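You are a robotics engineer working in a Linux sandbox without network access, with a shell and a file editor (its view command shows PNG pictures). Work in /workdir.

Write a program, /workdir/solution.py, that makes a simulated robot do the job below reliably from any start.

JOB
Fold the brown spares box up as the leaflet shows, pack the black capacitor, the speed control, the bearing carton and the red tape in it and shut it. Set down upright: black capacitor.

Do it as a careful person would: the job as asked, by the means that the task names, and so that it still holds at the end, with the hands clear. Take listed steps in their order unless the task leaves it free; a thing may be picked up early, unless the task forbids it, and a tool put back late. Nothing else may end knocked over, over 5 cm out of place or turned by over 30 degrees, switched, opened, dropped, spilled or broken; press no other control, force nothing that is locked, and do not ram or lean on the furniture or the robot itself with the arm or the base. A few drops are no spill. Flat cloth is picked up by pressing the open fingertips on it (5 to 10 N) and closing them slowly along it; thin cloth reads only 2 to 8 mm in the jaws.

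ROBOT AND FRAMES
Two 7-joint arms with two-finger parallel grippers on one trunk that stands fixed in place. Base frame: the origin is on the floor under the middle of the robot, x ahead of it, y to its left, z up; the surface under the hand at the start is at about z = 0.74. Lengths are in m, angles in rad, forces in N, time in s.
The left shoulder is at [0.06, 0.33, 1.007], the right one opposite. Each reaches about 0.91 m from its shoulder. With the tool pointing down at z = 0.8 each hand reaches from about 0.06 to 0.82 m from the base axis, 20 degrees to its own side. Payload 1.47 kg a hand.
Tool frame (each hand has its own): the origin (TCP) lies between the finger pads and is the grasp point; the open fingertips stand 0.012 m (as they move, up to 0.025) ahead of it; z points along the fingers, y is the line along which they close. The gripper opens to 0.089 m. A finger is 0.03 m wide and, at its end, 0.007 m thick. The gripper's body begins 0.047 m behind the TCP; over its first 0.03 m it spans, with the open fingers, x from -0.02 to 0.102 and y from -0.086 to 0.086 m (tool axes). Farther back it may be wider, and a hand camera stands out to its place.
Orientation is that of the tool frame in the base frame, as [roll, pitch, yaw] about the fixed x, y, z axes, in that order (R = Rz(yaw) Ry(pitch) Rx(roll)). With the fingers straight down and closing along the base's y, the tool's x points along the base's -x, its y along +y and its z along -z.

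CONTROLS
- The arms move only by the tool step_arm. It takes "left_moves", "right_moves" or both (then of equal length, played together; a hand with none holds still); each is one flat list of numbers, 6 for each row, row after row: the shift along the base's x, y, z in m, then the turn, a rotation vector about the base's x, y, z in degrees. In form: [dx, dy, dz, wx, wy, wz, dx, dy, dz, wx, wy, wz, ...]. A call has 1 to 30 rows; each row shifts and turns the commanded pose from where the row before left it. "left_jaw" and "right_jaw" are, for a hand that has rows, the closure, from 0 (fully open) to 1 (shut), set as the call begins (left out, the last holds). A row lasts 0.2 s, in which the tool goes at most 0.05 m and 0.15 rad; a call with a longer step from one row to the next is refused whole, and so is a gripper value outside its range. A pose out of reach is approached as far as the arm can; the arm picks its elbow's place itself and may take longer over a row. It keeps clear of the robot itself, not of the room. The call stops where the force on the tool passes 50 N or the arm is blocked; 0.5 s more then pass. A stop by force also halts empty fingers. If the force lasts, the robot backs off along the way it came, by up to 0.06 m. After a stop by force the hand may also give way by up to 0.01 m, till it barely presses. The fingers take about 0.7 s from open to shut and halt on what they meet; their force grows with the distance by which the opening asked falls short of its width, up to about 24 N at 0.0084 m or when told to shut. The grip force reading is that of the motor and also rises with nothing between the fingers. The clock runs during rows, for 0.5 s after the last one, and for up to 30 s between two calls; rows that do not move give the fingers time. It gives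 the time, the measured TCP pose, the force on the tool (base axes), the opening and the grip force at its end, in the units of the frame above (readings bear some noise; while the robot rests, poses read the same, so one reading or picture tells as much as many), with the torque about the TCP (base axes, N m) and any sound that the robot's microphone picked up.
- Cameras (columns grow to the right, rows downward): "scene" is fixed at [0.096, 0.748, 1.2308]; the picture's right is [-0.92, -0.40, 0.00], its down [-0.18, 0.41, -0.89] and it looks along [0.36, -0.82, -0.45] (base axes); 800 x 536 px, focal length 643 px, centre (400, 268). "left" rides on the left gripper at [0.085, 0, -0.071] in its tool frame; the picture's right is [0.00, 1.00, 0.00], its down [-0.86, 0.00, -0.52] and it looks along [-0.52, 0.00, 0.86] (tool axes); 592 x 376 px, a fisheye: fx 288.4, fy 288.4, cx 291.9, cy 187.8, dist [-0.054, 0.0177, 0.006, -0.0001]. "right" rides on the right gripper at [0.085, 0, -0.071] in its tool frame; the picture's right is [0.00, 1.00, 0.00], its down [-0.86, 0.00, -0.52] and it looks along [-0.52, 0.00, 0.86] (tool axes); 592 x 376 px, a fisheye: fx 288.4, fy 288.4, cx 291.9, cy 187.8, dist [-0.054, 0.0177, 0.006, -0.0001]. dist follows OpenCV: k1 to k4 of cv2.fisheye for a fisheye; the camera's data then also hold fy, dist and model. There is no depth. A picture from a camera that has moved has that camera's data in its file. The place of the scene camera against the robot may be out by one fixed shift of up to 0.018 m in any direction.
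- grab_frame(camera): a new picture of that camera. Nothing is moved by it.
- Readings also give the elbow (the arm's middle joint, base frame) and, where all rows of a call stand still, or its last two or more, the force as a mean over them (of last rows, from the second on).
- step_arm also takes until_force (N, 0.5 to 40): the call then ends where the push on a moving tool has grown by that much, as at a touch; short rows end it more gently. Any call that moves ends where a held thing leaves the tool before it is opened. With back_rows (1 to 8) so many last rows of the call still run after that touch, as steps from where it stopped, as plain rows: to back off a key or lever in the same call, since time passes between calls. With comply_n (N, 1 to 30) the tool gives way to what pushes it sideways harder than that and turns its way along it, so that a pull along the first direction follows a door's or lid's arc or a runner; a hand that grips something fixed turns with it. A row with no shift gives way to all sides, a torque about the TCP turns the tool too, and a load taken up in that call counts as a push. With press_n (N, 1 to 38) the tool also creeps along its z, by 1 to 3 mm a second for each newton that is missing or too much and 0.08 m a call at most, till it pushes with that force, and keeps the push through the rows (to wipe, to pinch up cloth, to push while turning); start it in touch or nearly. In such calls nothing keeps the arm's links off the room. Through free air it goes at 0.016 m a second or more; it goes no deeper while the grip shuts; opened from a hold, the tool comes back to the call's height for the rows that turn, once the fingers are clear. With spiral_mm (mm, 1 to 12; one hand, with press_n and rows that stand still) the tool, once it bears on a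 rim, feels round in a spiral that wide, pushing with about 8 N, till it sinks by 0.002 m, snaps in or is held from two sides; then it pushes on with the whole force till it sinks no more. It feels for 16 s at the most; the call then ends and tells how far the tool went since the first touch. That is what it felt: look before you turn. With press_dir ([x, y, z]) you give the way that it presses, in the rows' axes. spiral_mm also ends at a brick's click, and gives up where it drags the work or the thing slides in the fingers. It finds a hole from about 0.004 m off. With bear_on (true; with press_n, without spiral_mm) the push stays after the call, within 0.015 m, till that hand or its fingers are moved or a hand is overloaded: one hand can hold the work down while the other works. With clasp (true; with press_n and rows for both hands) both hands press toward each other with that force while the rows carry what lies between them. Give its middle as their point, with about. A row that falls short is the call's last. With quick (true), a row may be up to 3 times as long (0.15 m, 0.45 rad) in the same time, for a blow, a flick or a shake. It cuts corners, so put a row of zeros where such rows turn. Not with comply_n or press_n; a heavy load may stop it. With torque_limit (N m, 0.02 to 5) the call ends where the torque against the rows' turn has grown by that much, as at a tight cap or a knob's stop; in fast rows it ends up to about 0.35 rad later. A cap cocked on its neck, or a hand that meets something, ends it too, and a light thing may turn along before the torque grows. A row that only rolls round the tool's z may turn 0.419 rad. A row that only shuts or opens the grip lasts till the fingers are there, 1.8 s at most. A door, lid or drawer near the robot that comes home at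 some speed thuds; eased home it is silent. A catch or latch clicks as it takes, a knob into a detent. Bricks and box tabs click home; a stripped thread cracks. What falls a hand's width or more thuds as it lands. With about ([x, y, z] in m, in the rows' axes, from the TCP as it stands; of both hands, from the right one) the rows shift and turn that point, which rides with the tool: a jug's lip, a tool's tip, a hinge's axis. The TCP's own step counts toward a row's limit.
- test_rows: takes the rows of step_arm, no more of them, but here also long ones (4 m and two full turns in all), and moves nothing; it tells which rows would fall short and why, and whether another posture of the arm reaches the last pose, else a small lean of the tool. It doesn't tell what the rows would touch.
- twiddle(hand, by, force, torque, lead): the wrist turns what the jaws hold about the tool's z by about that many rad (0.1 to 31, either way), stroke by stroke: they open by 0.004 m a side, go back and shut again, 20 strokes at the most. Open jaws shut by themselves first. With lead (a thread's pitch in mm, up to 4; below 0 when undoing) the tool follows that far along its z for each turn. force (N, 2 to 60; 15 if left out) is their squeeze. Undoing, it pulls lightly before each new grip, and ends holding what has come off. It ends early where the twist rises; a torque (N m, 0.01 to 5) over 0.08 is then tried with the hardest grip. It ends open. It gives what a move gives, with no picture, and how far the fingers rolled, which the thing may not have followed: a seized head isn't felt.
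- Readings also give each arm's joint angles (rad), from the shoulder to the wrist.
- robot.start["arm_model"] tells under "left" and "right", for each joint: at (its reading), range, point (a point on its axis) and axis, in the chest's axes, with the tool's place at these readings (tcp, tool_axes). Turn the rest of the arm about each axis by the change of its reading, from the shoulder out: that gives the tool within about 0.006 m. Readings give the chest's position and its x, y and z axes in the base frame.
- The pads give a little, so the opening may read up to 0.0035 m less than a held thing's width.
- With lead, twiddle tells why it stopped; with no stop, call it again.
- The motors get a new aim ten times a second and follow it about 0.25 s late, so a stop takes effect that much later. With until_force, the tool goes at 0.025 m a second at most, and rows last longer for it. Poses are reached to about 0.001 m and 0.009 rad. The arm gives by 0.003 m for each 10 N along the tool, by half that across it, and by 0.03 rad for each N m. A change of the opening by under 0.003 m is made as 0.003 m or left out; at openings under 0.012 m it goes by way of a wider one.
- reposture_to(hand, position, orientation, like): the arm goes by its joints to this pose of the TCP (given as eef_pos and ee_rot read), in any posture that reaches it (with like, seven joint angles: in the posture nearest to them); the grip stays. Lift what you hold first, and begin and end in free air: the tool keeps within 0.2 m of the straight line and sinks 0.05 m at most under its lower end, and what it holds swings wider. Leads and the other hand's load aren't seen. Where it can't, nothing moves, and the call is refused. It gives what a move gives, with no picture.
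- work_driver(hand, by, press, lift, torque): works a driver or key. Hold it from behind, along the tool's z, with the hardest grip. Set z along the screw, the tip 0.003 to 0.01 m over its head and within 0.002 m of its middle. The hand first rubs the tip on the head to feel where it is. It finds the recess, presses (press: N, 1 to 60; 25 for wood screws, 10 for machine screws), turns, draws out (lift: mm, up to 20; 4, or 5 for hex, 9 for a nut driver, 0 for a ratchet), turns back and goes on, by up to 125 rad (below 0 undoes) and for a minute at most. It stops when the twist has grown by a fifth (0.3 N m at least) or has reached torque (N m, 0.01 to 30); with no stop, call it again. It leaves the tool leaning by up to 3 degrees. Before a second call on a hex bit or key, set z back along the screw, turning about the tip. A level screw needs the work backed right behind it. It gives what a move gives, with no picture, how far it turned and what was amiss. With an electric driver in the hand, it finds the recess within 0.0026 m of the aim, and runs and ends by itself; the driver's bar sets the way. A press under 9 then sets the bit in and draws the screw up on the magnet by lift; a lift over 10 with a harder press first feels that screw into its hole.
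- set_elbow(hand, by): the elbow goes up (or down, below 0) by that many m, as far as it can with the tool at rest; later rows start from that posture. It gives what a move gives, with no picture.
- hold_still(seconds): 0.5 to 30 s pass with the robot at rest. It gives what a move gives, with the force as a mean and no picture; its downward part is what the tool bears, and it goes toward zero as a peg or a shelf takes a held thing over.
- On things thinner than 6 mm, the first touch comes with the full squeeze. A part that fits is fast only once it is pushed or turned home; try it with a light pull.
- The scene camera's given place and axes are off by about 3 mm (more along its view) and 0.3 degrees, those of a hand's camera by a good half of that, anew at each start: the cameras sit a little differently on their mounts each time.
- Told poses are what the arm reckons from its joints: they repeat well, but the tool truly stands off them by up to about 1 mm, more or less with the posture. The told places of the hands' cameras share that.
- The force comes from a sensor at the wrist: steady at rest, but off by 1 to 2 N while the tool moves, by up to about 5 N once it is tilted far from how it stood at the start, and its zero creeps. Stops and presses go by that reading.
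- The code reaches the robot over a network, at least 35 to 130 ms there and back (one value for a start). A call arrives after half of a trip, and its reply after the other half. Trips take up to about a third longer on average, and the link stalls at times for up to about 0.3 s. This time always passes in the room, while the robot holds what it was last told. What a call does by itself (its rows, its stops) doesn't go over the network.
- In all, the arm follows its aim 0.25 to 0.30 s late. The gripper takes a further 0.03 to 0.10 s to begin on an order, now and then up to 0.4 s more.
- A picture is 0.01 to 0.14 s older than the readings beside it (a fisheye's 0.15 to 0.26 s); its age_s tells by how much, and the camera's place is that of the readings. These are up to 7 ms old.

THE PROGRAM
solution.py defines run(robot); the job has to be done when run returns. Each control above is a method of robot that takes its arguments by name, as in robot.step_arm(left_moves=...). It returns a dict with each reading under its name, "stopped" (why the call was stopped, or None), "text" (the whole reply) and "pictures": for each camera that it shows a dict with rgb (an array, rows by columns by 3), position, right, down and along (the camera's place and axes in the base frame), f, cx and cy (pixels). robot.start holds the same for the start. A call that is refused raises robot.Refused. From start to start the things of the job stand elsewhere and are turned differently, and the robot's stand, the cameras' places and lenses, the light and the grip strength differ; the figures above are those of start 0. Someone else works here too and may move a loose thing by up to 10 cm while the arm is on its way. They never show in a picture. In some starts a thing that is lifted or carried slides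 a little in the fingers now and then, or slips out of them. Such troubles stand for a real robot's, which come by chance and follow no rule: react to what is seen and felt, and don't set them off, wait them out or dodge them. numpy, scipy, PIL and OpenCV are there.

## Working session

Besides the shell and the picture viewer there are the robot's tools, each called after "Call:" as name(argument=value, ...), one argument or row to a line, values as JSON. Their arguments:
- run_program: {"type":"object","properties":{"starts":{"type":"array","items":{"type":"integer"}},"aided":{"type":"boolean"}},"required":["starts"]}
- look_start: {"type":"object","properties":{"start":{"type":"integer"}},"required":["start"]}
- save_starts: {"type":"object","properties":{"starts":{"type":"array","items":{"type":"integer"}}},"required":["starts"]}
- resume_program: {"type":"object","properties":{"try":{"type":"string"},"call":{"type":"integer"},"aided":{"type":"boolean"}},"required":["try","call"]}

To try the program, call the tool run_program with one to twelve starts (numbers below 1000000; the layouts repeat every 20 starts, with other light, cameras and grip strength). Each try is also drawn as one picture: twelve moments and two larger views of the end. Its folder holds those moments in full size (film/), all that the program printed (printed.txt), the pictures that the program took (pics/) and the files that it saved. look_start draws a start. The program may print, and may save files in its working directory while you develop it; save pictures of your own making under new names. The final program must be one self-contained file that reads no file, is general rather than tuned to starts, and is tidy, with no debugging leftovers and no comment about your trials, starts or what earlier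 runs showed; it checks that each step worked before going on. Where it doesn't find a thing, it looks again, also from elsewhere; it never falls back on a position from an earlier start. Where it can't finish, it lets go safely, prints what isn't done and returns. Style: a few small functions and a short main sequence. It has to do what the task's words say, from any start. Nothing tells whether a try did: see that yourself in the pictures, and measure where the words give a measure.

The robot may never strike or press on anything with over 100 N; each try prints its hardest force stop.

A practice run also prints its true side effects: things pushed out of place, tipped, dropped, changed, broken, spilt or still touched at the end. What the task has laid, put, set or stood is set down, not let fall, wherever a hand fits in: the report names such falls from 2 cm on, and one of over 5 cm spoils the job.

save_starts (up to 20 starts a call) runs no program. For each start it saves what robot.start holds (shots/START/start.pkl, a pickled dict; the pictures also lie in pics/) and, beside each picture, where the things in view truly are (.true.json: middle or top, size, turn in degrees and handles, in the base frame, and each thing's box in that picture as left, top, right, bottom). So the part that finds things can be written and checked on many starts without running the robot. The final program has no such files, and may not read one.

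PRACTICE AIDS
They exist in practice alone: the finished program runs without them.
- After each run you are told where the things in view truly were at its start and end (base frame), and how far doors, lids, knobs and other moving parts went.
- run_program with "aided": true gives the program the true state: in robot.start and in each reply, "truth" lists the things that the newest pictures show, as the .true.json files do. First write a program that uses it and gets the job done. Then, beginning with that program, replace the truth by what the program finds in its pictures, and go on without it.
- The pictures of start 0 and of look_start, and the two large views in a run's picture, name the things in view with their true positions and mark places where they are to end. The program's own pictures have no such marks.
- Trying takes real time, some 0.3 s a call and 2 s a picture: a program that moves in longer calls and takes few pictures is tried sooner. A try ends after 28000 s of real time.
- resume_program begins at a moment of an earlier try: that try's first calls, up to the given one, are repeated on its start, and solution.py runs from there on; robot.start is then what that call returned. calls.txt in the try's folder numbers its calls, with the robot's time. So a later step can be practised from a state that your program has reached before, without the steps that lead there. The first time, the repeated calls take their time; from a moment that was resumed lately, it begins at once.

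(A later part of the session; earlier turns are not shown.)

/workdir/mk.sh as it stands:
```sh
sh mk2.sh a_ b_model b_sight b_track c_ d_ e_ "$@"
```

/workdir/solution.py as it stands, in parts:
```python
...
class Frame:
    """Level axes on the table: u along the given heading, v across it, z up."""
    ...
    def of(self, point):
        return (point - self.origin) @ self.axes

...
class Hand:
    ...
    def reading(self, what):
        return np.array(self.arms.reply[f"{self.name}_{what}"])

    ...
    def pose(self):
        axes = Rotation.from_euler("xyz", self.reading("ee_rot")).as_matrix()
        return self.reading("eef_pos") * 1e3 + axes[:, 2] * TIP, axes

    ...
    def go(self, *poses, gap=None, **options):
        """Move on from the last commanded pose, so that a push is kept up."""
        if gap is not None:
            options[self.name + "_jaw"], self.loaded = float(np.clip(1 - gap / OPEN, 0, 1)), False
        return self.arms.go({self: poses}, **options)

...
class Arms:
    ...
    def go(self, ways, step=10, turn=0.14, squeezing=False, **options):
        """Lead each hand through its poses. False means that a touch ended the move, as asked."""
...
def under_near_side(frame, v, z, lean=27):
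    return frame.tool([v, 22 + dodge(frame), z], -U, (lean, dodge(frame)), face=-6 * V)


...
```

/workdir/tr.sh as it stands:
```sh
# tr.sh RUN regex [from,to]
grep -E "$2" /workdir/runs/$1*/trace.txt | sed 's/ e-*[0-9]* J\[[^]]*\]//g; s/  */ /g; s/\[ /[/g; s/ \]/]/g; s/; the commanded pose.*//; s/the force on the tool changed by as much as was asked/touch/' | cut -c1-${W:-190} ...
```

```bash
cd /workdir && cat p/a_motion.py
```

```text
"""Fold the spares box, pack it and shut it.

Lengths are in mm and angles in degrees. A pose is a pair: the point where the shut fingertips
meet and the tool's axes, both in the base frame.
"""
import re
from contextlib import suppress
from functools import cached_property

import cv2
import numpy as np
from scipy.ndimage import binary_closing, binary_opening
from scipy.spatial import KDTree
from scipy.spatial.transform import Rotation

X, Y, Z = np.eye(3)
V, U = np.eye(2)
TABLE = 740.0
TIP = 24.7
OPEN = 88.8
SHOULDERS = {"left": (60, 330), "right": (60, -330)}
WRIST_ROOM = 215


class Trouble(Exception):
    """A step has not gone as it should."""


# ---------------------------------------------------------------- geometry

def unit(vector):
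    return np.asarray(vector, float) / np.linalg.norm(vector, axis=-1, keepdims=True)


def polar(angle):
    return np.array([np.cos(np.radians(angle)), np.sin(np.radians(angle))])


def heading(vector):
    return np.degrees(np.arctan2(vector[1], vector[0]))


def wrap(angle, period=360):
    return (angle + period / 2) % period - period / 2


def rot(axis, angle):
    return Rotation.from_rotvec(unit(axis) * angle, degrees=True).as_matrix()


def lifted(pose, height):
    return pose[0] + height * Z, pose[1]


class Frame:
    """Level axes on the table: u along the given heading, v across it, z up."""

    def __init__(self, x, y, yaw, mirrored=False):
        self.origin, self.yaw = np.array([x, y, TABLE]), yaw
        u = np.r_[polar(yaw), 0]
        self.axes = np.c_[np.cross(u, Z) * (-1 if mirrored else 1), u, Z]

    def at(self, point):
        return self.origin + np.asarray(point, float) @ self.axes.T

    def of(self, point):
        return (point - self.origin) @ self.axes

    def tool(self, point, camera, lean=(0, 0), gap=0, face=(0, 0)):
        """The fingertips at a point, the hand's camera to one side, the wrist leaning toward v and u.

        With face, the point is meant for the spot that lies so far from the fingertips' middle.
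        """
        z = -self.axes @ unit([*np.tan(np.radians(lean)), 1])
        x = self.axes[:, :2] @ camera
        x = unit(x - Z * (x @ z) / z[2])
        y = np.cross(z, x)
        aside = np.linalg.norm(face) * np.sign(y @ self.axes[:, :2] @ face)
        drawn_back = np.interp(gap, [0, 22, 45, 67, 78, 89], [0, -0.7, 0.9, 5, 8.1, 12])
        return self.at(point) - y * aside + z * drawn_back, np.c_[x, y, z]

    def swung(self, pose, pivot, outward, angle):
        """A pose that rides on a panel, which folds up about a crease through the pivot."""
        turn, pivot = rot(np.cross(self.axes[:, :2] @ outward, Z), angle), self.at(pivot)
        return pivot + turn @ (pose[0] - pivot), turn @ pose[1]


# ---------------------------------------------------------------- moving

class Hand:
    def __init__(self, arms, name):
        self.arms, self.name, self.shoulder = arms, name, np.array(SHOULDERS[name])
        self.aim, self.loaded = self.pose, False

    def reading(self, what):
        return np.array(self.arms.reply[f"{self.name}_{what}"])

    @property
    def pose(self):
        axes = Rotation.from_euler("xyz", self.reading("ee_rot")).as_matrix()
        return self.reading("eef_pos") * 1e3 + axes[:, 2] * TIP, axes

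    @property
    def force(self):
        return self.reading("contact_force")

    @property
    def opening(self):
        return self.reading("opening") * 1e3

    def unfold(self, pose):
        """A pose as six numbers between which the wrist can turn without meeting its end stops."""
        point, axes = pose
        lean = np.cross(-Z, axes[:, 2])
        lean *= np.arccos(np.clip(-axes[2, 2], -1, 1)) / (np.linalg.norm(lean) + 1e-12)
        outward = heading(point[:2] - self.shoulder)
        roll = outward + wrap(heading(Rotation.from_rotvec(-lean).apply(axes[:, 0])) - outward)
        return np.r_[point, lean[:2], np.radians(roll)]

    def go(self, *poses, gap=None, **options):
        """Move on from the last commanded pose, so that a push is kept up."""
        if gap is not None:
            options[self.name + "_jaw"], self.loaded = float(np.clip(1 - gap / OPEN, 0, 1)), False
        return self.arms.go({self: poses}, **options)

    def fly(self, *poses, gap=None):
        """Move quickly through free air."""
        self.go(*poses, gap=gap, step=45)
        self.aim = self.pose

    def reach(self, pose, gap=0, over=85):
        """Come down on a pose from a safe height over the table."""
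        self.fly(lifted(pose, max(TABLE + over - pose[0][2], 10)), gap=gap)
        self.go(pose, step=20)
        self.aim = self.pose

    def feel(self, *poses, newtons=4):
        """Move gently and tell whether something was touched on the way."""
        return not self.go(*poses, step=4, until_force=newtons)

    def jaws(self, gap):
        self.go(self.aim, gap=gap)

    def pinch(self, thinnest, thickest, what):
        self.jaws(0)
        if not thinnest <= self.opening <= thickest:
            raise Trouble(f"no hold on the {what}")
        self.loaded = True

    def shut_empty(self, low):
        """Shut the fingers. If something is caught between them, take it back down to the low pose and free it."""
        high = self.aim
        if self.opening > 1:
            self.jaws(0)
        if self.opening > 1:
            self.feel(low, newtons=5)
            self.jaws(self.opening + 25)
            self.go(high, squeezing=True)
            self.jaws(0)
        if self.opening > 1:
            raise Trouble(f"something is caught in the {self.name} hand")

    def straighten(self, pose):
        """Take the arm's plain posture, elbow up, if it has drifted from that."""
        point, axes = pose
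        swing = -np.sign(self.shoulder[1]) * np.radians(heading(point[:2] - self.shoulder))
        plain = np.array([swing, 0.2, 0, 2, 0, 1, swing])
        if np.abs(self.reading("joint angles") - plain)[[0, 2, 4, 6]].max() > 0.3:
            with suppress(self.arms.robot.Refused):
                self.arms.reply = self.arms.robot.reposture_to(
                    hand=self.name, position=((point - TIP * axes[:, 2]) / 1e3).tolist(),
                    orientation=Rotation.from_matrix(axes).as_euler("xyz").tolist(), like=plain.tolist())
        self.aim = self.pose

    def view(self, x, y, roll=0):
        """The pose, to this hand's side of (x, y), from which its camera looks down on that place."""
        y = min(y - 190, 40) if self.name == "right" else y + 150
        return Frame(np.clip(x, 470, 560), y, roll - 90).tool([0, 0, 240], -V, (8, 0))

    def hold_down(self, pose, newtons):
        """Press the fingertips straight down on the card, making up for the arm's give."""
        self.reach(lifted(pose, 8))
        point, axes = pose
        zero = self.force
        give = 0.25 * unit(np.r_[self.shoulder - point[:2], 0]) - 0.55 * Z
        self.go(pose, (point + newtons * give, axes), step=4)
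        for _ in range(3):
            push = self.force - zero
            if abs(push[2] - newtons) < 0.2 * newtons and np.hypot(*push[:2]) < 0.15 * newtons:
                break
            self.go((self.aim[0] + (newtons - push[2]) * give + 0.5 * np.r_[push[:2], 0], axes), step=4)


class Arms:
    def __init__(self, robot):
        self.robot, self.reply = robot, robot.hold_still(seconds=0.5)
        self.left, self.right = Hand(self, "left"), Hand(self, "right")
        self.working, self.mounts, self.clicks = self.right, np.zeros((3, 6)), 0

    def wait(self, seconds):
        self.reply = self.robot.hold_still(seconds=seconds)

    @staticmethod
    def between(start, goal, step, turn=0.14):
        """Poses for each hand, a row apart, that lead from start to goal."""
        ends = {hand: (hand.unfold(start[hand]), hand.unfold(goal[hand])) for hand in goal}
        count = 1
        for a, b in ends.values():
            way, angle = np.linalg.norm((b - a)[:3]), np.linalg.norm((b - a)[3:5]) + abs(b[5] - a[5])
            count = max(count, int(np.ceil(max(way / step, (way + TIP * angle) / 48, angle / turn))))
        for share in np.arange(1, count + 1) / count:
            mixed = {hand: a + share * (b - a) for hand, (a, b) in ends.items()}
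            yield {hand: (m[:3], Rotation.from_rotvec([*m[3:5], 0]).as_matrix() @ rot(Z, np.degrees(m[5])) @ rot(X, 180))
                   for hand, m in mixed.items()}

    def play(self, rows, options):
        moves = {}
        for hand in rows[0]:
            poses = [hand.aim] + [row[hand] for row in rows]
            moves[hand.name + "_moves"] = np.ravel([
                np.r_[(p1 - p0 - TIP * (r1 - r0)[:, 2]) / 1e3, Rotation.from_matrix(r1 @ r0.T).as_rotvec(degrees=True)]
                for (p0, r0), (p1, r1) in zip(poses, poses[1:])]).tolist()
        self.reply = self.robot.step_arm(**moves, **options)
        self.clicks += self.reply["text"].count("click")
        for hand in rows[0]:
            hand.aim = hand.pose if "out of reach" in self.reply["text"] else rows[-1][hand]
        if self.reply["stopped"]:
            self.left.aim, self.right.aim = self.left.pose, self.right.pose

    def go(self, ways, step=10, turn=0.14, squeezing=False, **options):
        """Lead each hand through its poses. False means that a touch ended the move, as asked."""
        self.working = next(iter(ways))
        holding = {hand: hand.aim for hand in (self.left, self.right) if hand not in ways}
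        rows = [{hand: hand.aim for hand in ways}]
        for goal in zip(*ways.values()):
            rows += self.between(rows[-1], dict(zip(ways, goal)), step, turn)
        rows = rows[1:]
        while rows:
            self.play(rows[:30], options)
            stopped = self.reply["stopped"]
            yielded = re.search(r"row (\d+) .*held thing left", self.reply["text"])
            short = re.search(r"out of reach.*?row (\d+)", self.reply["text"])
            if yielded and squeezing:
                rows = [row | holding for row in rows[int(yielded[1]) - 1:]]
            elif stopped and "until_force" in options and not yielded:
                return False
            elif stopped:
                raise Trouble(stopped)
            elif short and any(np.linalg.norm(hand.pose[0] - pose[0]) > 12 for hand, pose in rows[int(short[1]) - 1].items()):
                raise Trouble("a pose is out of reach")
            else:
                rows = rows[int(short[1]) if short else 30:]
            if rows and (yielded or short):
                rows[:1] = self.between({hand: hand.aim for hand in rows[0]}, rows[0], 45)
        return True

    def let_go(self):
        """Set down what is held, free the fingers and draw them back, the hand that worked last first."""
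        for hand in sorted((self.left, self.right), key=lambda hand: hand is not self.working):
            hand.aim = hand.pose
            with suppress(Trouble):
                if hand.loaded and hand.opening > 12:
                    hand.feel(lifted(hand.aim, TABLE - hand.aim[0][2]), newtons=3)
            with suppress(Trouble):
                if hand.aim[0][2] < TABLE + 225:
                    hand.jaws(hand.opening + 25 * (hand.opening > 1))
                    hand.go((hand.aim[0] - 60 * hand.aim[1][:, 2], hand.aim[1]), squeezing=True)

    def withdraw(self, hands, x, y, roll=0):
        """Lift the hands clear, shut them and take them to where their cameras look down on (x, y)."""
        low = {hand: hand.aim for hand in hands}
        self.go({hand: [lifted(hand.aim, max(TABLE + 130 - hand.aim[0][2], 0))] for hand in hands}, step=45, squeezing=True)
        for hand in hands:
            hand.shut_empty(low[hand])
        self.go({hand: [hand.view(x, y, roll)] for hand in hands}, step=45)
        for hand in hands * (roll == 0):
            hand.straighten(hand.aim)
```

```bash
cd /workdir && W=230 sh tr.sh 070_start1535 fold_near; echo; W=230 sh tr.sh 070_start1303 fold_near; grep -n "hold_down" p/*.py
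```

```text
136 fold_near_side:898 l [430. 194.4 85.1] F[0.3 -0.4 -0.4] g0.0 
138 fold_near_side:898 l [428.9 194. 13.] F[0.1 -0.4 -0.3] g0.0 
140 fold_near_side:898 l [429.4 193.7 3.1] F[0. -2.3 19.9] g0.0 
143 fold_near_side:899 r [237.6 181.9 85.] F[0.5 0. 0.1] g0.0 (l F[0 -2 19]) 
145 fold_near_side:899 r [237.3 181.5 15.4] F[0.3 0.2 -0.2] g0.0 (l F[0 -2 20]) 
147 fold_near_side:899 r [237.6 182.4 -19.4] F[0.4 0.2 -0.2] g0.0 (l F[0 -2 20]) 
149 fold_near_side:901 r [245.7 182.1 -14.7] F[-0.1 -0.1 -0.2] g0.0 (l F[0 1 4]) stopped in row 6 (left hand): the force on the tool passed its limit at 50 N (the readings are from after the stop)
172 fold_near_side:898 l [433.4 195.3 85.3] F[0.4 -0.1 -0.3] g0.0 
174 fold_near_side:898 l [433.1 195.9 12.7] F[0. 0. -0.6] g0.0 
176 fold_near_side:898 l [433.6 196.9 2.] F[-0.2 0.1 19.6] g2.1 
178 fold_near_side:899 r [242.1 182.5 85.8] F[0.5 0.4 -0.1] g0.0 (l F[0 0 18]) 
179 fold_near_side:899 r [239.9 182. 14.8] F[0.6 0.1 -0.4] g0.0 (l F[0 1 18]) 
182 fold_near_side:899 r [241.2 182. -18.6] F[0.3 0.5 -0.2] g0.0 (l F[0 1 19]) 
187 fold_near_side:901 r [321. 180. 20.9] F[-6.9 -5. 10.2] g0.0 (l F[6 1 15]) LBE-4 LFE-4 LS137 box404,215,1,-2,0
199 fold_near_side:903 r [272.2 180.9 52.8] F[0.4 0.3 -0.1] g0.0 (l F[5 1 15]) LBE-0 LFE-0 LS83

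156 fold_near_side:898 l [529.2 133.5 84.7] F[0. 0.6 -0.1] g0.0 
157 fold_near_side:898 l [528.3 133.2 13.9] F[0.4 0.3 0.1] g0.0 
159 fold_near_side:898 l [528.6 133.9 3.3] F[-0.8 -0.4 18.6] g0.0 
163 fold_near_side:899 r [337.6 109.4 85.9] F[-0.3 0.1 0.5] g0.0 (l F[-1 -1 18]) 
164 fold_near_side:899 r [338.7 109.4 15.7] F[-0.5 0.1 0.7] g0.0 (l F[-1 0 19]) 
167 fold_near_side:899 r [337.6 107.8 -18.8] F[-0.6 0.3 0.6] g0.0 (l F[-1 0 18]) 
172 fold_near_side:901 r [420.5 110.8 19.4] F[-4.6 -4.1 9.4] g0.0 (l F[6 1 15]) RBE-2 RFE-3 RS136 box500,134,1,-178,0
184 fold_near_side:903 r [367.7 108.6 52.6] F[-0.4 -0.3 0.5] g0.0 (l F[5 1 16]) RBE-1 RFE-1 RS82
p/a_motion.py:180:    def hold_down(self, pose, newtons):
p/c_fold.py:71:    arms.left.hold_down(frame.tool([-122, 15, 6], -V, (-5, -27)), 22)
p/c_fold.py:109:        hand.hold_down(frame.tool([50, 25, 9], V, (19, 14)), 22)
p/c_fold.py:111:        hand.hold_down(frame.tool([-35, u, 5], -V, (0, -27)), 22)
p/c_fold.py:179:    box.lid_hand.hold_down(frame.tool([0, 40, 7], -V, (-10, 28)), 20)
p/c_fold.py:287:    box.front_hand.hold_down(frame.tool([0, -84, 52], -U, (0, -15)), 15)
```

```bash
cd /workdir && cat p/c_fold.py
```

```text
# ---------------------------------------------------------------- folding the tray

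def push(arms, pose, way, turn=0):
    """Set a left finger on the table beside the blank and push with it."""
    hand, (point, axes) = arms.left, pose
    arms.withdraw([arms.right], 550, -40)
    hand.reach(lifted(pose, 9))
    hand.feel(lifted(pose, -8), newtons=3)
    point[2] = hand.pose[0][2] + 0.2
    hand.go((point, axes), (point + rot(Z, turn / 2) @ way, rot(Z, turn) @ axes), step=6)
    hand.go((hand.aim[0] - 3 * unit(way) + 6 * Z, hand.aim[1]))


def push_to_edge(arms, box):
    """One push on the blank's far edge, where it both squares the blank and brings it to the table's edge."""
    frame = box.frame
    distance = lambda spot: np.linalg.norm(frame.at([*spot, 0])[:2] - arms.left.shoulder)
    missing, askew = box.wanted_overhang - box.overhang, frame.axes[0, 1]

    def outcome(spot, travel):
        turn = travel * (spot[1] - BALANCE) / (DRAG ** 2 + (spot[1] - BALANCE) ** 2)
        return turn, (missing - travel + turn * (spot[1] - 25 * box.lid_side)) ** 2 + (110 * (askew - turn)) ** 2

    spots = [(-92, -160), (-80, 303)] + [(-143, u) for u in range(-100, 101, 10)] + [(-131.5, u) for u in (195, 220, 245)]
    pushes = [(spot, travel) for spot in spots if distance(spot) < 780 for travel in range(3, 330, 3)]
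    if not pushes:
        raise Trouble("the blank is out of reach")
    (v, u), travel = min(pushes, key=lambda choice: outcome(*choice)[1])
    travel, lean = min(travel, 85), np.clip((distance((v, u)) - 630) / 6, 8, 25)
    turn = -box.lid_side * np.degrees(outcome((v, u), travel)[0])
    push(arms, frame.tool([v - 7, u, 0], box.lid_side * U, (lean, 0), face=6 * V), (travel + 7) * frame.axes[:, 0], turn)


def push_aside(arms, box):
    """Push the blank along the table's edge, away from the left shoulder, but not as far as the board."""
    frame = box.rightward
    left_end, right_end = sorted(np.multiply((-183, 323), box.lid_side))
    room = frame.at([(-90, right_end, 0), (90, right_end, 0)])[:, 1].min() - box.board.corners[:, 1].max() - 15
    travel = min(1.6 * (WRIST_ROOM + 15 - wrist_room(frame)), room)
    v = np.clip(-300 * frame.axes[0, 1], -55, 55)
    push(arms, frame.tool([v, left_end - 9, 0], -V, (0, 8), face=6 * U), -(travel + 9) * Y)


def wrist_room(frame, lean=26):
    """How far the right wrist keeps from the left shoulder while a finger is under the near side."""
    point, axes = frame.tool([156, 22 + lean, 0], -U, (27, lean))
    return np.linalg.norm((point - 270 * axes[:, 2])[:2] - SHOULDERS["left"])


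def dodge(frame):
    """How far the right hand has to lean to the right to keep its wrist off the left shoulder."""
    least = int(np.clip(12 + frame.origin @ (-0.13, 0.25, 0), 0, 24))
    return next((lean for lean in range(least, 26) if wrist_room(frame, lean) > WRIST_ROOM), 26)


def under_near_side(frame, v, z, lean=27):
    return frame.tool([v, 22 + dodge(frame), z], -U, (lean, dodge(frame)), face=-6 * V)


def get_under_near_side(hand, frame):
    hand.reach(under_near_side(frame, 151, 18))
    if hand.feel(under_near_side(frame, 151, -16), newtons=6):
        raise Trouble("no room under the near side")


def crease_far_side(arms, box):
    """Hold the far side flat and swing the rest of the blank up, so that its edge stands off the table."""
    frame, hand = box.rightward, arms.right
    arms.left.hold_down(frame.tool([-122, 15, 6], -V, (-5, -27)), 22)
    get_under_near_side(hand, frame)
    arc = [under_near_side(frame, *(240 * polar(angle) + (-112, -17))) for angle in np.linspace(0, 47, 7)]
    hand.go(*arc, step=15)
    arms.wait(6)
    hand.go(*arc[::-1], under_near_side(frame, 151, -16), step=25)
    hand.fly(under_near_side(frame, 156, 40))


def fold_near_side(arms, box):
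    """Fold the side well past upright and keep it there a while, as the card springs back."""
    frame, hand = box.rightward, arms.right
    hold_floor(arms, arms.left, frame, 2 + dodge(frame))
    get_under_near_side(hand, frame)
    path = [(139, -15), (130, -2), (122, 9), (112, 18), (100, 27), (90, 33, 25), (78, 30, 20), (70, 22, 20), (67, 17, 20)]
    hand.go(*[under_near_side(frame, *point) for point in path], step=6)
    arms.wait(10)
    hand.go(under_near_side(frame, 85, 40, 20), under_near_side(frame, 120, 55, 20), step=15)


def pinch_near_side(hand, frame):
    """Take the near side between the fingers; gives the grip's pose in any frame."""
    grip = lambda frame: frame.tool([96.5, 0, 25], -U, (0, 20))
    hand.reach(grip(frame), gap=40)
    hand.pinch(1, 6, "near side")
    return grip


def move_to_work_place(arms, box):
    """Slide the blank wholly onto the table, clear of the board and within reach of both hands."""
    grip = pinch_near_side(arms.right, box.rightward)
    box.place = np.array(box.work_place)
    arms.right.go(grip(box.rightward), step=12)
    arms.right.jaws(40)


def hold_floor(arms, hand, frame, u=5):
    if hand is arms.right:
        hand.hold_down(frame.tool([50, 25, 9], V, (19, 14)), 22)
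    else:
        hand.hold_down(frame.tool([-35, u, 5], -V, (0, -27)), 22)


def fold_far_side(arms, box):
    frame, hand = box.rightward, arms.left
    behind = lambda v, z: frame.tool([v - 15, 0, z + 2.5], -V, (0, -25))
    hold_floor(arms, arms.right, frame)
    hand.reach(behind(-150, 4))
    path = [(-91.5 - 47 * polar(angle)[0], 47 * polar(angle)[1] - 14) for angle in (23, 35, 50, 70, 90)]
    hand.go(*[behind(*point) for point in path + [(-78, 30), (-70, 22), (-66, 15)]], step=5)
    arms.wait(10)
    hand.go(behind(-85, 40), behind(-115, 55), step=15)


def fold_ear(arms, box, side, end):
    """Sweep an ear inward with the back of one finger, then squeeze it flat against its side."""
    frame, end = box.rightward, end * box.lid_side
    hand, helper = (arms.right, arms.left) if side == end == 1 else (arms.left, arms.right)
    first, last = (10, 10) if hand is arms.right else (-5, -22) if end > 0 else (-22, -22)
    jaws = lambda v, u, z, lean=first, gap=60: frame.tool([side * v, end * u, z], -U, (0, lean), gap)
    hold_floor(arms, helper, frame)
    hand.reach(jaws(162, 137, 16), gap=60)
    hand.go(jaws(136, 138, 16), jaws(114, 132, 16), jaws(97, 115, 19), jaws(91, 92, 24),
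            jaws(92, 74, 23, (first + last) / 2), jaws(97, 61, 20, last), step=12, squeezing=True)
    hand.go(jaws(97, 59, 20, last, 8), gap=8, step=0.6, squeezing=True)
    hand.go(jaws(61, 59, 20, last), gap=76, step=9, squeezing=True)
    hand.go(jaws(61, 64, 68, last), step=15, squeezing=True)


def crease_front(arms, box):
    """Lift the tray by its near side so that a finger fits under the front panels, and swing them up."""
    frame, hand, helper = box.frame, box.front_hand, box.lid_hand
    finger = lambda out, z: frame.tool([55, -81.5 - out, z], -V, (0, -45), face=6 * U)
    arc = [finger(*86 * polar(angle)) for angle in (7.5, 15, 30, 45, 60, 75, 88)]
    grip = pinch_near_side(helper, frame)(frame)
    hand.reach(finger(122, 12))
    helper.go(lifted(grip, 40))
    if hand.feel(arc[0]):
        raise Trouble("the tray has not come up")
    hand.go(arc[1])
    helper.feel(lifted(grip, -10), newtons=8)
    hand.go(*arc[2:], step=8)
    hand.go(*arc[:1:-1], finger(120, 35), step=20)
    helper.jaws(40)


def at_front(box, u, z, lean=0, gap=0, face=0):
    """A pose of the front hand over the box's middle line, its wrist leaning away from the lid."""
    ease = box.ease * max(1 - lean / 25, 0)
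    return box.frame.tool([0, u, z + 12 * polar(ease)[1]], -V, (ease, -lean), gap, face * U)


def crease_wall_top(arms, box):
    """Stand the front panels up against the ears and bend the outer ones over, then let all spring back."""
    hand, finger = box.front_hand, lambda u, z, lean: at_front(box, u, z, lean, face=6)
    hand.reach(finger(-201, 30, 41))
    hand.go(*[finger(*((86 + angle / 10) * polar(180 - angle) + (-81.5, 0)), 45 - angle / 5) for angle in range(20, 91, 14)])
    hand.go(*[finger(*((45 - angle / 9) * polar(90 - angle) + (-81.5, 50)), 27 - angle / 3) for angle in range(15, 76, 15)],
            finger(-48, 42, 0), step=7)
    arms.wait(4)
    hand.go(finger(-52, 66, 10), finger(-75, 78, 30), finger(-130, 72, 45), step=15)


def roll_front(arms, box):
    """Raise the front wall, roll its inner wall over the ears and squeeze the tabs into the slots."""
    frame, hand = box.frame, box.front_hand
    finger = lambda u, z, lean: at_front(box, u, z, lean, 40, 26)
    jaws = lambda u, z, lean=0: at_front(box, u, z, lean)
    box.lid_hand.hold_down(frame.tool([0, 40, 7], -V, (-10, 28)), 20)
    if box.angles["top"] + box.angles["inner"] < 45:
        crease_wall_top(arms, box)
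    hand.reach(finger(-135, 66, 45), gap=40)
    hand.go(finger(-85, 72, 42), finger(-55, 72, 36), squeezing=True)
    hand.go(finger(-48, 60, 25), finger(-46, 48, 15), finger(-43, 38, 8), finger(-40, 25, 0), step=5, squeezing=True)
    hand.go(jaws(-72, 22), gap=24, step=8, squeezing=True)
    hand.go(jaws(-72, 7), step=4, squeezing=True)
    hand.go(jaws(-77, 7), jaws(-82, 7), gap=0, step=2, squeezing=True)
    for _ in range(6):
        if hand.opening > 10.5:
            hand.go(jaws(-83, 10, 5), jaws(-78, 6), jaws(-83, 6, -2), step=2, turn=0.03, squeezing=True)
    wall = frame.of(hand.pose[0])[1] + 2
    hand.go(jaws(wall, 8), gap=30, step=2, squeezing=True)
    hand.fly(jaws(wall, 62))
    hand.jaws(0)
    hand.feel(jaws(wall, 38), newtons=18)


# ---------------------------------------------------------------- folding the lid

def pinch_front(box):
    """Take the front wall between the fingers; gives the grip's pose in any frame."""
    ease = box.ease
    grip = lambda frame: frame.tool([0, -78, 24], -V, (ease, 0), 9)
    box.front_hand.reach(grip(box.frame), gap=40)
    box.front_hand.pinch(6, 13, "front wall")
    return grip


def move_to_middle(arms, box):
    """Slide the tray to where both hands reach its sides, but keep room to the board."""
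    grip = pinch_front(box)
    box.place = np.array(box.middle_place)
    box.front_hand.go(grip(box.frame), turn=0.05)
    box.front_hand.jaws(40)


def behind_lid(frame, u, z, lean=45):
    return frame.tool([0, u, z], -V, (0, lean), face=-6 * U)


def raise_back(arms, box, angle):
    """Tip the tray forward to get a finger under the lid's end, and swing the back wall up by it."""
    frame, hand = box.frame, box.lid_hand
    length = 201 + 40 * max(polar(box.angles["flap"])[0], 0)
    grip = lifted(pinch_front(box)(frame), -3)
    arc = [behind_lid(frame, *((length - 17) * polar(a) + (83, 1))) for a in np.linspace(20, angle, 7)]
    hand.reach(behind_lid(frame, length + 100, 50), over=130)
    box.front_hand.go(*[frame.swung(grip, (0, -82.6, 0), U, pitch) for pitch in (5, 11, 17)])
    hand.go(behind_lid(frame, length + 55, 50), step=15)
    arms.go({box.front_hand: [frame.swung(grip, (0, -82.6, 0), U, 8), grip], hand: arc[:2]})
    hand.go(*arc[2:], step=20)
    arms.wait(3)
    hand.go(*arc[::-1], behind_lid(frame, length + 105, 60), step=25)
    hand.fly(behind_lid(frame, length + 105, 220, 20))
    box.front_hand.go(lifted(grip, 3))
    box.front_hand.jaws(40)


def along_lid(frame, v, u, slant=0):
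    """Fingers that lie in the plane of the flat lid and point toward the tray."""
    z, x = -frame.axes[:, :2] @ polar(90 - slant), -frame.axes[:, :2] @ polar(-slant)
    return frame.at([v, u, CARD / 2]), np.c_[x, np.cross(z, x), z]


def fold_wing(arms, box, side):
    """Turn a wing in, but not so far that it loses its spring: that is what keeps the lid shut."""
    frame, hand = box.frame, box.lid_hand

    def wing(angle, out=0, up=0):
        point, axes = frame.swung(along_lid(frame, side * 116, 247, 6 * (side > 0)), (side * 91.8, 0, CARD / 2), side * V, angle)
        return frame.swung((point + frame.axes @ [side * out, up / 6, up], axes), BACK_CREASE, U, box.angles["back"])

    bent = box.angles["near wing" if side > 0 else "far wing"]
    pinch_front(box)
    hand.fly(wing(bent, 42, 100), wing(bent, 42), gap=60)
    hand.go(wing(bent), step=15)
    hand.pinch(1, 6, "wing")
    hand.go(*map(wing, np.linspace(bent, 76, 4)), step=15)
    hand.go(wing(55, 4), wing(40, 10, 45), wing(20, -30, 95), gap=60, step=25, squeezing=True)
    box.front_hand.jaws(40)


def fold_flap(arms, box):
    """Turn the flap in while laying the lid back on the table, then press it flat on the lid."""
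    frame, hand, back = box.frame, box.lid_hand, box.angles["back"]
    flap = lambda u, angle, back: frame.swung(
        frame.swung(along_lid(frame, 0, u), (0, 282.6, CARD / 2), U, angle), BACK_CREASE, U, back)
    pad = lambda u, z: frame.tool([0, 282.6 + u, z], -V, gap=54, face=27 * U)
    bent = box.angles["flap"]
    pinch_front(box)
    hand.fly(lifted(flap(345, bent, back), 50), flap(345, bent, back), gap=60)
    hand.go(flap(300, bent, back), step=20)
    hand.pinch(1, 6, "flap")
    hand.go(*[flap(300, bent + (95 - bent) * share, back * (1 - share)) for share in np.linspace(0.2, 1, 5)], step=15)
    hand.go(pad(0, 19), gap=54, step=14, squeezing=True)
    hand.go(pad(-8, 24), pad(-16, 24), pad(-25, 17), pad(-29, 8), pad(-30, 2), step=7, squeezing=True)
    arms.wait(1)
    hand.go(pad(-22, 30), pad(-5, 55), pad(10, 90), step=15, squeezing=True)
    box.front_hand.jaws(40)


# ---------------------------------------------------------------- shutting

def crease_lid(arms, box):
    """Swing the lid half shut and let it back, after which it stands up by itself."""
    frame, hand = box.frame, box.lid_hand
    box.front_hand.hold_down(frame.tool([0, -84, 52], -U, (0, -15)), 15)
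    arc = [behind_lid(frame, *(184 * polar(angle) + (83, 1))) for angle in (4.3, 18, 30, 45, 60, 75, 90)]
    arc += [behind_lid(frame, *on_lid(90, angle, 136, -1.5), 30) for angle in (15, 30, 40, 50)]
    hand.reach(behind_lid(frame, 298, 14), over=140)
    hand.go(*arc, step=20)
    arms.wait(8)
    hand.go(*arc[:2:-1], step=25)
    hand.fly(behind_lid(frame, 230, 240, 20))


def tuck_wings(arms, box):
    """Press both wings in from the sides and lower the lid by them till they are between the walls."""
    frame, back, lid = box.frame, box.angles["back"], box.angles["lid"]
    hands = {arms.right: 1, arms.left: -1}

    def beside(side, z):
        return frame.tool([side * 165, 130 * side * box.lid_side, z], side * V, (8, 0))

    def clasp(*points, step):
        arms.go({hand: [frame.tool([side * (v + 15), *spot], side * V, (side * spread, lean)) for v, spot, spread, lean in points]
                 for hand, side in hands.items()}, step=step)

    start = on_lid(back, lid, 90, 6)
    for hand, side in hands.items():
        point, axes = beside(side, 200)
        hand.fly((hand.aim[0], axes), (point, axes), gap=0)
    clasp((140, start, -4, -15), step=40)
    clasp(*[(91 + 40 * polar(angle)[0], on_lid(back, lid, 90, 40 * polar(angle)[1] - 18), 2, -15) for angle in (35, 50, 70, 88)],
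          (87, on_lid(back, lid, 90, 22), 8, -15), step=6)
    lowered = []
    for total in np.linspace(back + lid, 160, 9):
        upright = np.interp(total, [back + lid, 125], [back, 89])
        lowered.append((87, on_lid(upright, total - upright, 90, 22), 8, np.interp(total, [80, 160], [-15, -5])))
    clasp(*lowered, step=10)
    clasp((112, lowered[-1][1], 4, -5), step=6)
    arms.go({hand: [beside(side, 80)] for hand, side in hands.items()}, step=40)


def press_lid_shut(arms, box):
    """One finger guides the flap in behind the front wall while the other presses the lid home."""
    frame, hand = box.frame, box.lid_hand
    guide = lambda u: frame.tool([0, u - 14, 57], -U, (0, -22))
    top = lambda lid: frame.tool([0, *on_lid(90, lid, 108, -3.5)], -V, (0, 20))
    box.front_hand.reach(guide(-110), over=150)
    box.front_hand.go(guide(-68))
    hand.reach(top(min(box.angles["lid"], 85) - 8), over=170)
    if hand.feel(top(70), top(80), newtons=14):
        raise Trouble("the flap catches")
    box.front_hand.go(guide(-120), step=25)
    hand.feel(top(96), newtons=9)
    arms.wait(10)
    hand.go(top(80))
```

```bash
cd /workdir && d=$(ls -d runs/070_start1535*); ls $d | head -20; grep -n "50 N" $d/* -r --include=*.txt | cut -c1-400; grep -E "fold_near" $d/trace.txt | cut -c1-260 | head -12; grep -l "passed its limit" runs/0[5-7]*/trace.txt; grep -h "passed its limit" runs/05[4-9]*/trace.txt runs/0[67]*/trace.txt | cut -c1-300
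```

```text
calls.txt
film
film.png
look001.pkl
look002.pkl
look003.pkl
look004.pkl
look005.pkl
look006.pkl
look007.pkl
look008.pkl
look009.pkl
look010.pkl
look011.pkl
look012.pkl
look013.pkl
look014.pkl
look015.pkl
look016.pkl
look017.pkl
runs/070_start1535/printed.txt:1:fold_near_side: stopped in row 6 (left hand): the force on the tool passed its limit at 50 N (the readings are from after the stop); the commanded pose is now the measured one
runs/070_start1535/trace.txt:60:149 fold_near_side:901 r [245.7 182.1 -14.7] F[-0.1 -0.1 -0.2] g0.0 e-157 J[ 1.1  0.5  0.1  2.1 -1.3  0.4  1. ] (l F[0 1 4]) stopped in row 6 (left hand): the force on the tool passed its limit at 50 N (the readings are from after the stop); the commanded pose is now the measured one box399,215,1,-2,0
136 fold_near_side:898 l [430.  194.4  85.1] F[ 0.3 -0.4 -0.4] g0.0 e325 J[ 0.1 -0.1  0.   2.5  0.7  0.8 -0.5] 
138 fold_near_side:898 l [428.9 194.   13. ] F[ 0.1 -0.4 -0.3] g0.0 e315 J[ 0.1  0.1  0.   2.5  0.9  0.6 -0.7] 
140 fold_near_side:898 l [429.4 193.7   3.1] F[ 0.  -2.3 19.9] g0.0 e315 J[ 0.1  0.2  0.   2.5  1.   0.6 -0.7] 
143 fold_near_side:899 r [237.6 181.9  85. ] F[0.5 0.  0.1] g0.0 e-216 J[ 1.1  0.2  0.2  2.2 -1.   0.5  0.7] (l F[ 0 -2 19]) 
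145 fold_near_side:899 r [237.3 181.5  15.4] F[ 0.3  0.2 -0.2] g0.0 e-175 J[ 1.1  0.4  0.2  2.2 -1.2  0.5  0.9] (l F[ 0 -2 20]) 
147 fold_near_side:899 r [237.6 182.4 -19.4] F[ 0.4  0.2 -0.2] g0.0 e-153 J[ 1.2  0.5  0.1  2.1 -1.4  0.5  1.1] (l F[ 0 -2 20]) 
149 fold_near_side:901 r [245.7 182.1 -14.7] F[-0.1 -0.1 -0.2] g0.0 e-157 J[ 1.1  0.5  0.1  2.1 -1.3  0.4  1. ] (l F[0 1 4]) stopped in row 6 (left hand): the force on the tool passed its limit at 50 N (the readings are from after the stop); the commanded pose
172 fold_near_side:898 l [433.4 195.3  85.3] F[ 0.4 -0.1 -0.3] g0.0 e324 J[ 0.  -0.1  0.1  2.5  0.7  0.8 -0.5] 
174 fold_near_side:898 l [433.1 195.9  12.7] F[ 0.   0.  -0.6] g0.0 e318 J[ 0.   0.2  0.1  2.5  0.9  0.6 -0.7] 
176 fold_near_side:898 l [433.6 196.9   2. ] F[-0.2  0.1 19.6] g2.1 e319 J[ 0.   0.2  0.1  2.5  0.9  0.6 -0.7] 
178 fold_near_side:899 r [242.1 182.5  85.8] F[ 0.5  0.4 -0.1] g0.0 e-214 J[ 1.1  0.3  0.2  2.2 -1.   0.6  0.7] (l F[ 0  0 18]) 
179 fold_near_side:899 r [239.9 182.   14.8] F[ 0.6  0.1 -0.4] g0.0 e-173 J[ 1.2  0.4  0.1  2.2 -1.2  0.5  0.9] (l F[ 0  1 18]) 
runs/057_start22/trace.txt
runs/070_start1535/trace.txt
145 fold_near_side:902 r [379.4 133.5 -13.8] F[-0.7 -0.3 -0.6] g0.0 e-159 J[ 0.9  0.6  0.2  1.9 -1.   0.7  0.4] (l F[1 1 4]) stopped in row 7 (left hand): the force on the tool passed its limit at 50 N (the readings are from after the stop); the commanded pose is now the measured one box533,133,2,17
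149 fold_near_side:901 r [245.7 182.1 -14.7] F[-0.1 -0.1 -0.2] g0.0 e-157 J[ 1.1  0.5  0.1  2.1 -1.3  0.4  1. ] (l F[0 1 4]) stopped in row 6 (left hand): the force on the tool passed its limit at 50 N (the readings are from after the stop); the commanded pose is now the measured one box399,215,1,-2
```

```bash
cd /workdir && d=$(ls -d runs/070_start1535*); awk '{print}' $d/calls.txt | sed -n '95,135p' | cut -c1-200; cat rs.py; cat p/dev_r.py; cat mk2.sh; cat p/e_main.py
```

```text
95 155.4 s step_arm
96 158.9 s step_arm
97 159.9 s hold_still
98 160.0 s grab_frame
99 160.0 s grab_frame
100 160.1 s grab_frame
101 163.2 s step_arm
102 165.5 s step_arm
103 166.6 s hold_still
104 166.6 s grab_frame
105 166.7 s grab_frame
106 172.5 s step_arm
107 173.8 s step_arm
108 175.7 s step_arm
109 177.8 s step_arm
110 179.3 s step_arm
111 181.7 s step_arm
112 186.9 s step_arm
113 197.4 s hold_still
114 199.0 s step_arm
115 200.5 s step_arm
116 203.7 s step_arm
117 204.7 s hold_still
118 204.8 s grab_frame
119 204.8 s grab_frame
120 204.9 s grab_frame
121 210.3 s step_arm
122 211.5 s step_arm
123 212.7 s step_arm
124 214.2 s step_arm
125 215.2 s step_arm
126 216.5 s step_arm
127 217.7 s step_arm
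128 221.1 s step_arm
129 222.1 s hold_still
130 222.2 s grab_frame
131 222.2 s grab_frame
132 222.3 s grab_frame
133 228.9 s step_arm
134 230.3 s step_arm
135 232.1 s step_arm
"""rs.py RUN TIME TEST : build solution.py that resumes at the last box look before TIME and runs p/TEST.py's test(arms, box)"""
import sys,glob,pickle,os,numpy as np
run=glob.glob('runs/%s*'%sys.argv[1])[0]; T=float(sys.argv[2])
L=[pickle.load(open(f,'rb')) for f in sorted(glob.glob(run+'/look*.pkl'))]
k=max(i for i,d in enumerate(L) if d['t']<=T and len(d['pics'])==3); st=L[min(k+1,len(L)-1)]['state']
call=max(int(l.split()[0]) for l in open(run+'/calls.txt') if l[0].isdigit() and float(l.split()[1])<=L[k]['t']+.06)
open('p/dev_r.py','w').write('''
def run(robot):
    import traceback
    arms = Arms(robot); arms.mounts[:] = %r; arms.clicks = %d
    box = Box(arms, np.array(%r), %r); box.angles.update(%r); box.board = Thing("board", %r, (170, 200, 12))
    try:
        look_at_box(arms, box, {})
        test(arms, box)
    except Exception as e: print("FAIL", repr(e)[:200], *["%%s:%%d" %% (f.name, f.lineno) for f in traceback.extract_tb(e.__traceback__)][2:])
'''%(L[k]['mounts'].tolist(),2*(st['angles']['inner']>60),list(map(float,st['place'])),float(st['edge']),{a:float(b) for a,b in st['angles'].items()},list(map(float,st['board']))))
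os.system('sh mk.sh dev_truth dev_r '+sys.argv[3]); print(run,L[k]['tag'],L[k]['t'],'call',call)

def run(robot):
    import traceback
    arms = Arms(robot); arms.mounts[:] = [[0.2594339209342519, 0.34924011279467854, -0.3262455429212527, -0.03713120532685226, 0.1412134474478083, 0.12693803785084387], [-1.0050861645960094, -0.5403062133140216, 4.816670274287058, 0.06426365121721575, -0.163590039941419, 0.05014317726774216], [2.947067400832453, 13.421093280931299, 3.9850710964996523, 0.09971259689508304, 0.1470648507041703, -0.4585201911159071]]; arms.clicks = 2
    box = Box(arms, np.array([438.75205978854524, 229.42380827214586, -87.76412294921765]), 335.0); box.angles.update({'floor': 0.0, 'front': 90.49372809597726, 'top': 88.74304489154808, 'inner': 85.7926008664946, 'back': 9.470040672194328, 'lid': 0.0, 'flap': 99.04909251607405, 'near': 81.58880933814858, 'near wing': 36.731215002156624, 'near front ear': 94.68006801248416, 'near back ear': 92.30342367059663, 'far': 85.00062386765165, 'far wing': 39.147734507796486, 'far front ear': 94.88886814938068, 'far back ear': 94.51719215009528}); box.board = Thing("board", [619.4164369969822, -252.352401121025, 20.275143013382728, 0.0], (170, 200, 12))
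    try:
        look_at_box(arms, box, {})
        test(arms, box)
    except Exception as e: print("FAIL", repr(e)[:200], *["%s:%d" % (f.name, f.lineno) for f in traceback.extract_tb(e.__traceback__)][2:])
cd /workdir; cat $(for a in "$@"; do echo p/$a*.py; done) > solution.py; python3 -m py_compile solution.py


# ---------------------------------------------------------------- the job

def perform(arms, box, step, *arguments, first=None, expect={}, done=lambda: True, tries=4):
    """Do a step, look whether the creases now stand within the expected angles, and else try again."""
    for _ in range(tries):
        if first:
            first(arms, box)
        try:
            step(arms, box, *arguments)
        except Trouble as trouble:
            print(f"{step.__name__}: {trouble}")
            arms.let_go()
        if look_at_box(arms, box, expect) and done():
            return
    raise Trouble(f"could not {step.__name__.replace('_', ' ')}")


def bring_to_edge(arms, box):
    at_edge = lambda: box.overhang > 0.5 * box.wanted_overhang + 7
    roomy = lambda: wrist_room(box.rightward) > WRIST_ROOM
    for step, done in [(push_to_edge, at_edge), (push_aside, roomy)] * 2:
        if not done():
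            perform(arms, box, step, done=done, tries=8)


def prop_lid(arms, box):
    if box.angles["back"] < 6.5:
        perform(arms, box, raise_back, 45, expect={"back": (6.5, 22)})


def lower_lid(arms, box):
    if box.angles["back"] + box.angles["lid"] < 130:
        wings = {side + " wing": (45, 130) for side in SIDES}
        perform(arms, box, tuck_wings, expect={"back": (72, 96), "lid": (48, 84)} | wings)


def fold_box(arms, box):
    perform(arms, box, crease_far_side, first=bring_to_edge, expect={"far": (9, 30)})
    perform(arms, box, fold_near_side, first=bring_to_edge, expect={"near": (68, 100)})
    perform(arms, box, move_to_work_place, done=lambda: box.is_at(box.work_place))
    perform(arms, box, fold_far_side, expect={"far": (68, 100)})
    for end in ENDS:
        for side in SIDES:
            perform(arms, box, fold_ear, SIDES[side], ENDS[end], expect={f"{side} {end} ear": (78, 112)})
    perform(arms, box, crease_front, expect={"front": (25, 55)}, tries=8)
    perform(arms, box, roll_front, expect={"front": (80, 100), "top": (60, 110), "inner": (70, 120)}, done=lambda: arms.clicks > 1)
    if box.lid_side < 0:
        perform(arms, box, move_to_middle, done=lambda: box.is_at(box.middle_place))
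    perform(arms, box, raise_back, 88, expect={"back": (24, 42)})
    for side in SIDES:
        perform(arms, box, fold_wing, SIDES[side], expect={side + " wing": (18, 58)})
    perform(arms, box, fold_flap, expect={"back": (-10, 20), "flap": (80, 110)})
    prop_lid(arms, box)


def pack_box(arms, box):
    for name in [*SPARES] * 2:
        if name not in packed(box):
            perform(arms, box, pack, name, expect={"back": (-5, 25)}, done=lambda: name in packed(box), tries=14)
    if len(packed(box)) < len(SPARES):
        raise Trouble("not all the spares are in the box")


def shut_box(arms, box):
    perform(arms, box, crease_lid, first=prop_lid, expect={"back": (32, 65), "lid": (10, 42)})
    if box.lid_side > 0:
        perform(arms, box, move_to_middle, done=lambda: box.is_at(box.middle_place))
    perform(arms, box, press_lid_shut, first=lower_lid, expect={"back": (78, 102), "lid": (80, 104)},
            done=lambda: box.angles["back"] + box.angles["lid"] > 177)


def run(robot):
    arms, stages = Arms(robot), {"folded": fold_box, "packed": pack_box, "shut": shut_box}
    try:
        box = survey(arms)
        for name in list(stages):
            stages[name](arms, box)
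            del stages[name]
    except (Trouble, robot.Refused) as trouble:
        print(f"Stopped: {trouble}. The box is not {' or '.join(stages)}.")
        arms.let_go()
```

```bash
cd /workdir && d=$(ls -d runs/070_start1535*); sed -n '84,95p' $d/calls.txt; cat > p/dev_h.py <<'EOF'


def run(robot):
    arms = Arms(robot)
    frame = Frame(399, 215, -92)
    np.set_printoptions(precision=1, suppress=True)
    print(arms.left.pose[0], arms.left.force, arms.left.opening, frame.of(arms.right.pose[0]), under_near_side(frame, 151, -16)[0], arms.right.pose[0])
    try:
        for p in [(145, -15.5), (139, -15), (137.5, -13), (136, -11), (134.5, -9), (133, -6.5), (131.5, -4), (130, -2), (128, 1), (126, 3.5), (122, 9), (112, 18)]:
            arms.right.go(under_near_side(frame, *p), step=6)
            print(p, arms.left.pose[0], arms.left.force, arms.left.reading("ft_torque"), round(arms.left.opening, 1), arms.right.force)
    except Trouble as t:
        print(t)
EOF
sh mk.sh dev_h; tail -3 solution.py
```

```text
84 136.5 s step_arm
85 137.8 s step_arm
86 139.8 s step_arm
87 143.2 s step_arm
88 144.8 s step_arm
89 147.2 s step_arm
90 148.8 s step_arm
91 149.6 s step_arm
92 151.4 s step_arm
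93 152.1 s step_arm
94 154.1 s step_arm
95 155.4 s step_arm
            print(p, arms.left.pose[0], arms.left.force, arms.left.reading("ft_torque"), round(arms.left.opening, 1), arms.right.force)
    except Trouble as t:
        print(t)
```

Call:
resume_program(
  try="070_start1535",
  call=89,
)

```text
start 1535: the program ran to its end; ended at 159 s after 13 calls; force stops 0; side effects: spares box is still touched; spares box left side is still touched; picture: runs/071_start1535/film.png
truly, at the start (base frame, m): brown spares box middle [0.467, 0.227, 0.741], turned -16.0 degrees; black capacitor middle [0.458, -0.218, 0.768], turned -157.0 degrees; brown spares box inside top [0.467, 0.229, 0.743], turned -16.0 degrees; speed control middle [0.411, -0.344, 0.77], turned -168.0 degrees; bearing carton middle [0.49, -0.317, 0.764], turned -154.0 degrees; red tape middle [0.379, -0.247, 0.761], turned -162.0 degrees; spares board middle [0.435, -0.283, 0.746], turned -162.0 degrees; brown spares box inner wall middle [0.423, 0.073, 0.741], turned to -0.0 degrees (shut 90.0, open 0.0); brown spares box wall top middle [0.431, 0.099, 0.741], turned to -0.0 degrees (shut 90.0, open 0.0); brown spares box front wall middle [0.438, 0.125, 0.741], turned to -0.0 degrees (shut 90.0, open 0.0); brown spares box left front ear middle [0.321, 0.156, 0.741], turned to -0.0 degrees (shut 90.0, open 0.0); box leaflet middle [0.765, -0.068, 0.873], turned -110.0 degrees; brown spares box left side middle [0.35, 0.26, 0.741], turned to 0.0 degrees (shut 90.0, open 0.0); brown spares box right front ear middle [0.554, 0.091, 0.741], turned to -0.0 degrees (shut 90.0, open 0.0); brown spares box right side middle [0.583, 0.195, 0.741], turned to 0.0 degrees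 (shut 90.0, open 0.0); brown spares box back wall middle [0.495, 0.329, 0.741], turned to -0.0 degrees (shut 90.0, open 0.0)
truly, at the end (base frame, m): brown spares box middle [0.401, 0.217, 0.741], turned -2.0 degrees; black capacitor middle [0.458, -0.218, 0.768], turned -157.0 degrees; brown spares box inside top [0.401, 0.218, 0.743], turned -2.0 degrees; speed control middle [0.411, -0.344, 0.77], turned -168.0 degrees; bearing carton middle [0.49, -0.317, 0.764], turned -154.0 degrees; red tape middle [0.379, -0.247, 0.761], turned -162.0 degrees; brown spares box left side middle [0.292, 0.22, 0.763], turned to 60.6 degrees (shut 90.0, open 0.0); brown spares box left front ear middle [0.289, 0.113, 0.762], turned to -0.1 degrees (shut 90.0, open 0.0); brown spares box right side middle [0.52, 0.212, 0.748], turned to 14.8 degrees (shut 90.0, open 0.0); brown spares box front wall middle [0.397, 0.111, 0.742], turned to 0.7 degrees (shut 90.0, open 0.0); brown spares box back wall middle [0.404, 0.322, 0.741], turned to 0.0 degrees (shut 90.0, open 0.0); brown spares box wall top middle [0.396, 0.084, 0.742], turned to -0.0 degrees (shut 90.0, open 0.0); brown spares box right front ear middle [0.516, 0.105, 0.748], turned to 0.3 degrees (shut 90.0, open 0.0); brown spares box right back ear middle [0.524, 0.318, 0.748], turned to 0.2 degrees (shut 90.0, open 0.0); brown spares box left back ear middle [0.296, 0.326, 0.762], turned to -0.0 degrees (shut 90.0, open 0.0); brown spares box inner wall middle [0.395, 0.057, 0.742], turned to -0.0 degrees (shut 90.0, open 0.0)
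truly, parts that move: brown spares box inner wall turns from 90 (shut) to 0 (open) degrees: -0 at the start, -0 to -0 on the way, -0 at the end; brown spares box wall top turns from 90 (shut) to 0 (open) degrees: -0 at the start, -0 to -0 on the way, -0 at the end; brown spares box front wall turns from 90 (shut) to 0 (open) degrees: -0 at the start, -0 to 1 on the way, 0.7 at the end; brown spares box left front ear turns from 90 (shut) to 0 (open) degrees: -0 at the start, -0.1 to -0 on the way, -0.1 at the end; brown spares box left side turns from 90 (shut) to 0 (open) degrees: 0 at the start, 0 to 60.6 on the way, 60.6 at the end; brown spares box right front ear turns from 90 (shut) to 0 (open) degrees: -0 at the start, -0 to 0.3 on the way, 0.3 at the end; brown spares box right side turns from 90 (shut) to 0 (open) degrees: 0 at the start, -0.1 to 45.4 on the way, 14.8 at the end; brown spares box back wall turns from 90 (shut) to 0 (open) degrees: -0 at the start, -0 to 14.7 on the way, 0 at the end
[429.8 194.  743.2] [-0.1 -2.2 19.9] 0.0 [160.2  38.2 -19.3] [241.4 183.2 721.5] [237.5 182.4 720.7]
(145, -15.5) [429.8 194.  743.2] [ 0.1 -2.5 19.4] [-0.2  0.1  0. ] 0.0 [-4.4 -0.8 -0.9]
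(139, -15) [431.  194.5 743. ] [ 2.  -1.8 18.3] [-0.2  0.1 -0. ] 0.0 [-9.4 -0.8 -0.9]
(137.5, -13) [431.6 194.8 743.1] [ 3.2 -1.6 18. ] [-0.1  0.1 -0. ] 0.0 [-9.7 -0.5 -1.3]
(136, -11) [432.1 195.  743.1] [ 4.1 -1.6 17.4] [-0.1  0.1 -0. ] 0.0 [-10.5  -0.7  -1.7]
(134.5, -9) [432.2 194.9 743.2] [ 4.4 -1.3 17.1] [-0.2  0.   0. ] 0.0 [-10.6  -1.1  -1.7]
(133, -6.5) [432.9 195.2 743.3] [ 5.4 -1.2 16.7] [-0.1 -0.   0. ] 0.0 [-10.8   0.5  -2.1]
(131.5, -4) [433.2 195.2 743.3] [ 6.1 -1.2 16.2] [-0.1 -0.   0.1] 0.0 [-11.6   0.2  -2.2]
(130, -2) [434.  195.5 743.4] [ 7.  -1.3 15.6] [-0.1 -0.1  0.1] 0.0 [-12.6  -1.4  -1.4]
(128, 1) [434.2 195.6 743.4] [ 7.7 -1.2 15.2] [-0.1 -0.1  0.1] 0.0 [-13.2  -0.4  -0.4]
(126, 3.5) [434.3 195.6 743.5] [ 7.6 -1.  15.3] [-0.1 -0.1  0.1] 0.0 [-13.6  -0.7   0.6]
(122, 9) [434.3 195.6 743.4] [ 7.5 -0.9 15.6] [-0.1 -0.   0.1] 0.0 [-7.   0.6  0.2]
(112, 18) [434.3 195.6 743.4] [ 7.4 -0.9 15.7] [-0.1 -0.   0.1] 0.0 [-4.   0.4 -0.4]
```

```bash
cd /workdir && rm p/dev_h.py && sh mk.sh && cmp solution.py final_v3.py && echo same && grep -n "truth\|open(\|pickle" solution.py
```

```text
same
```

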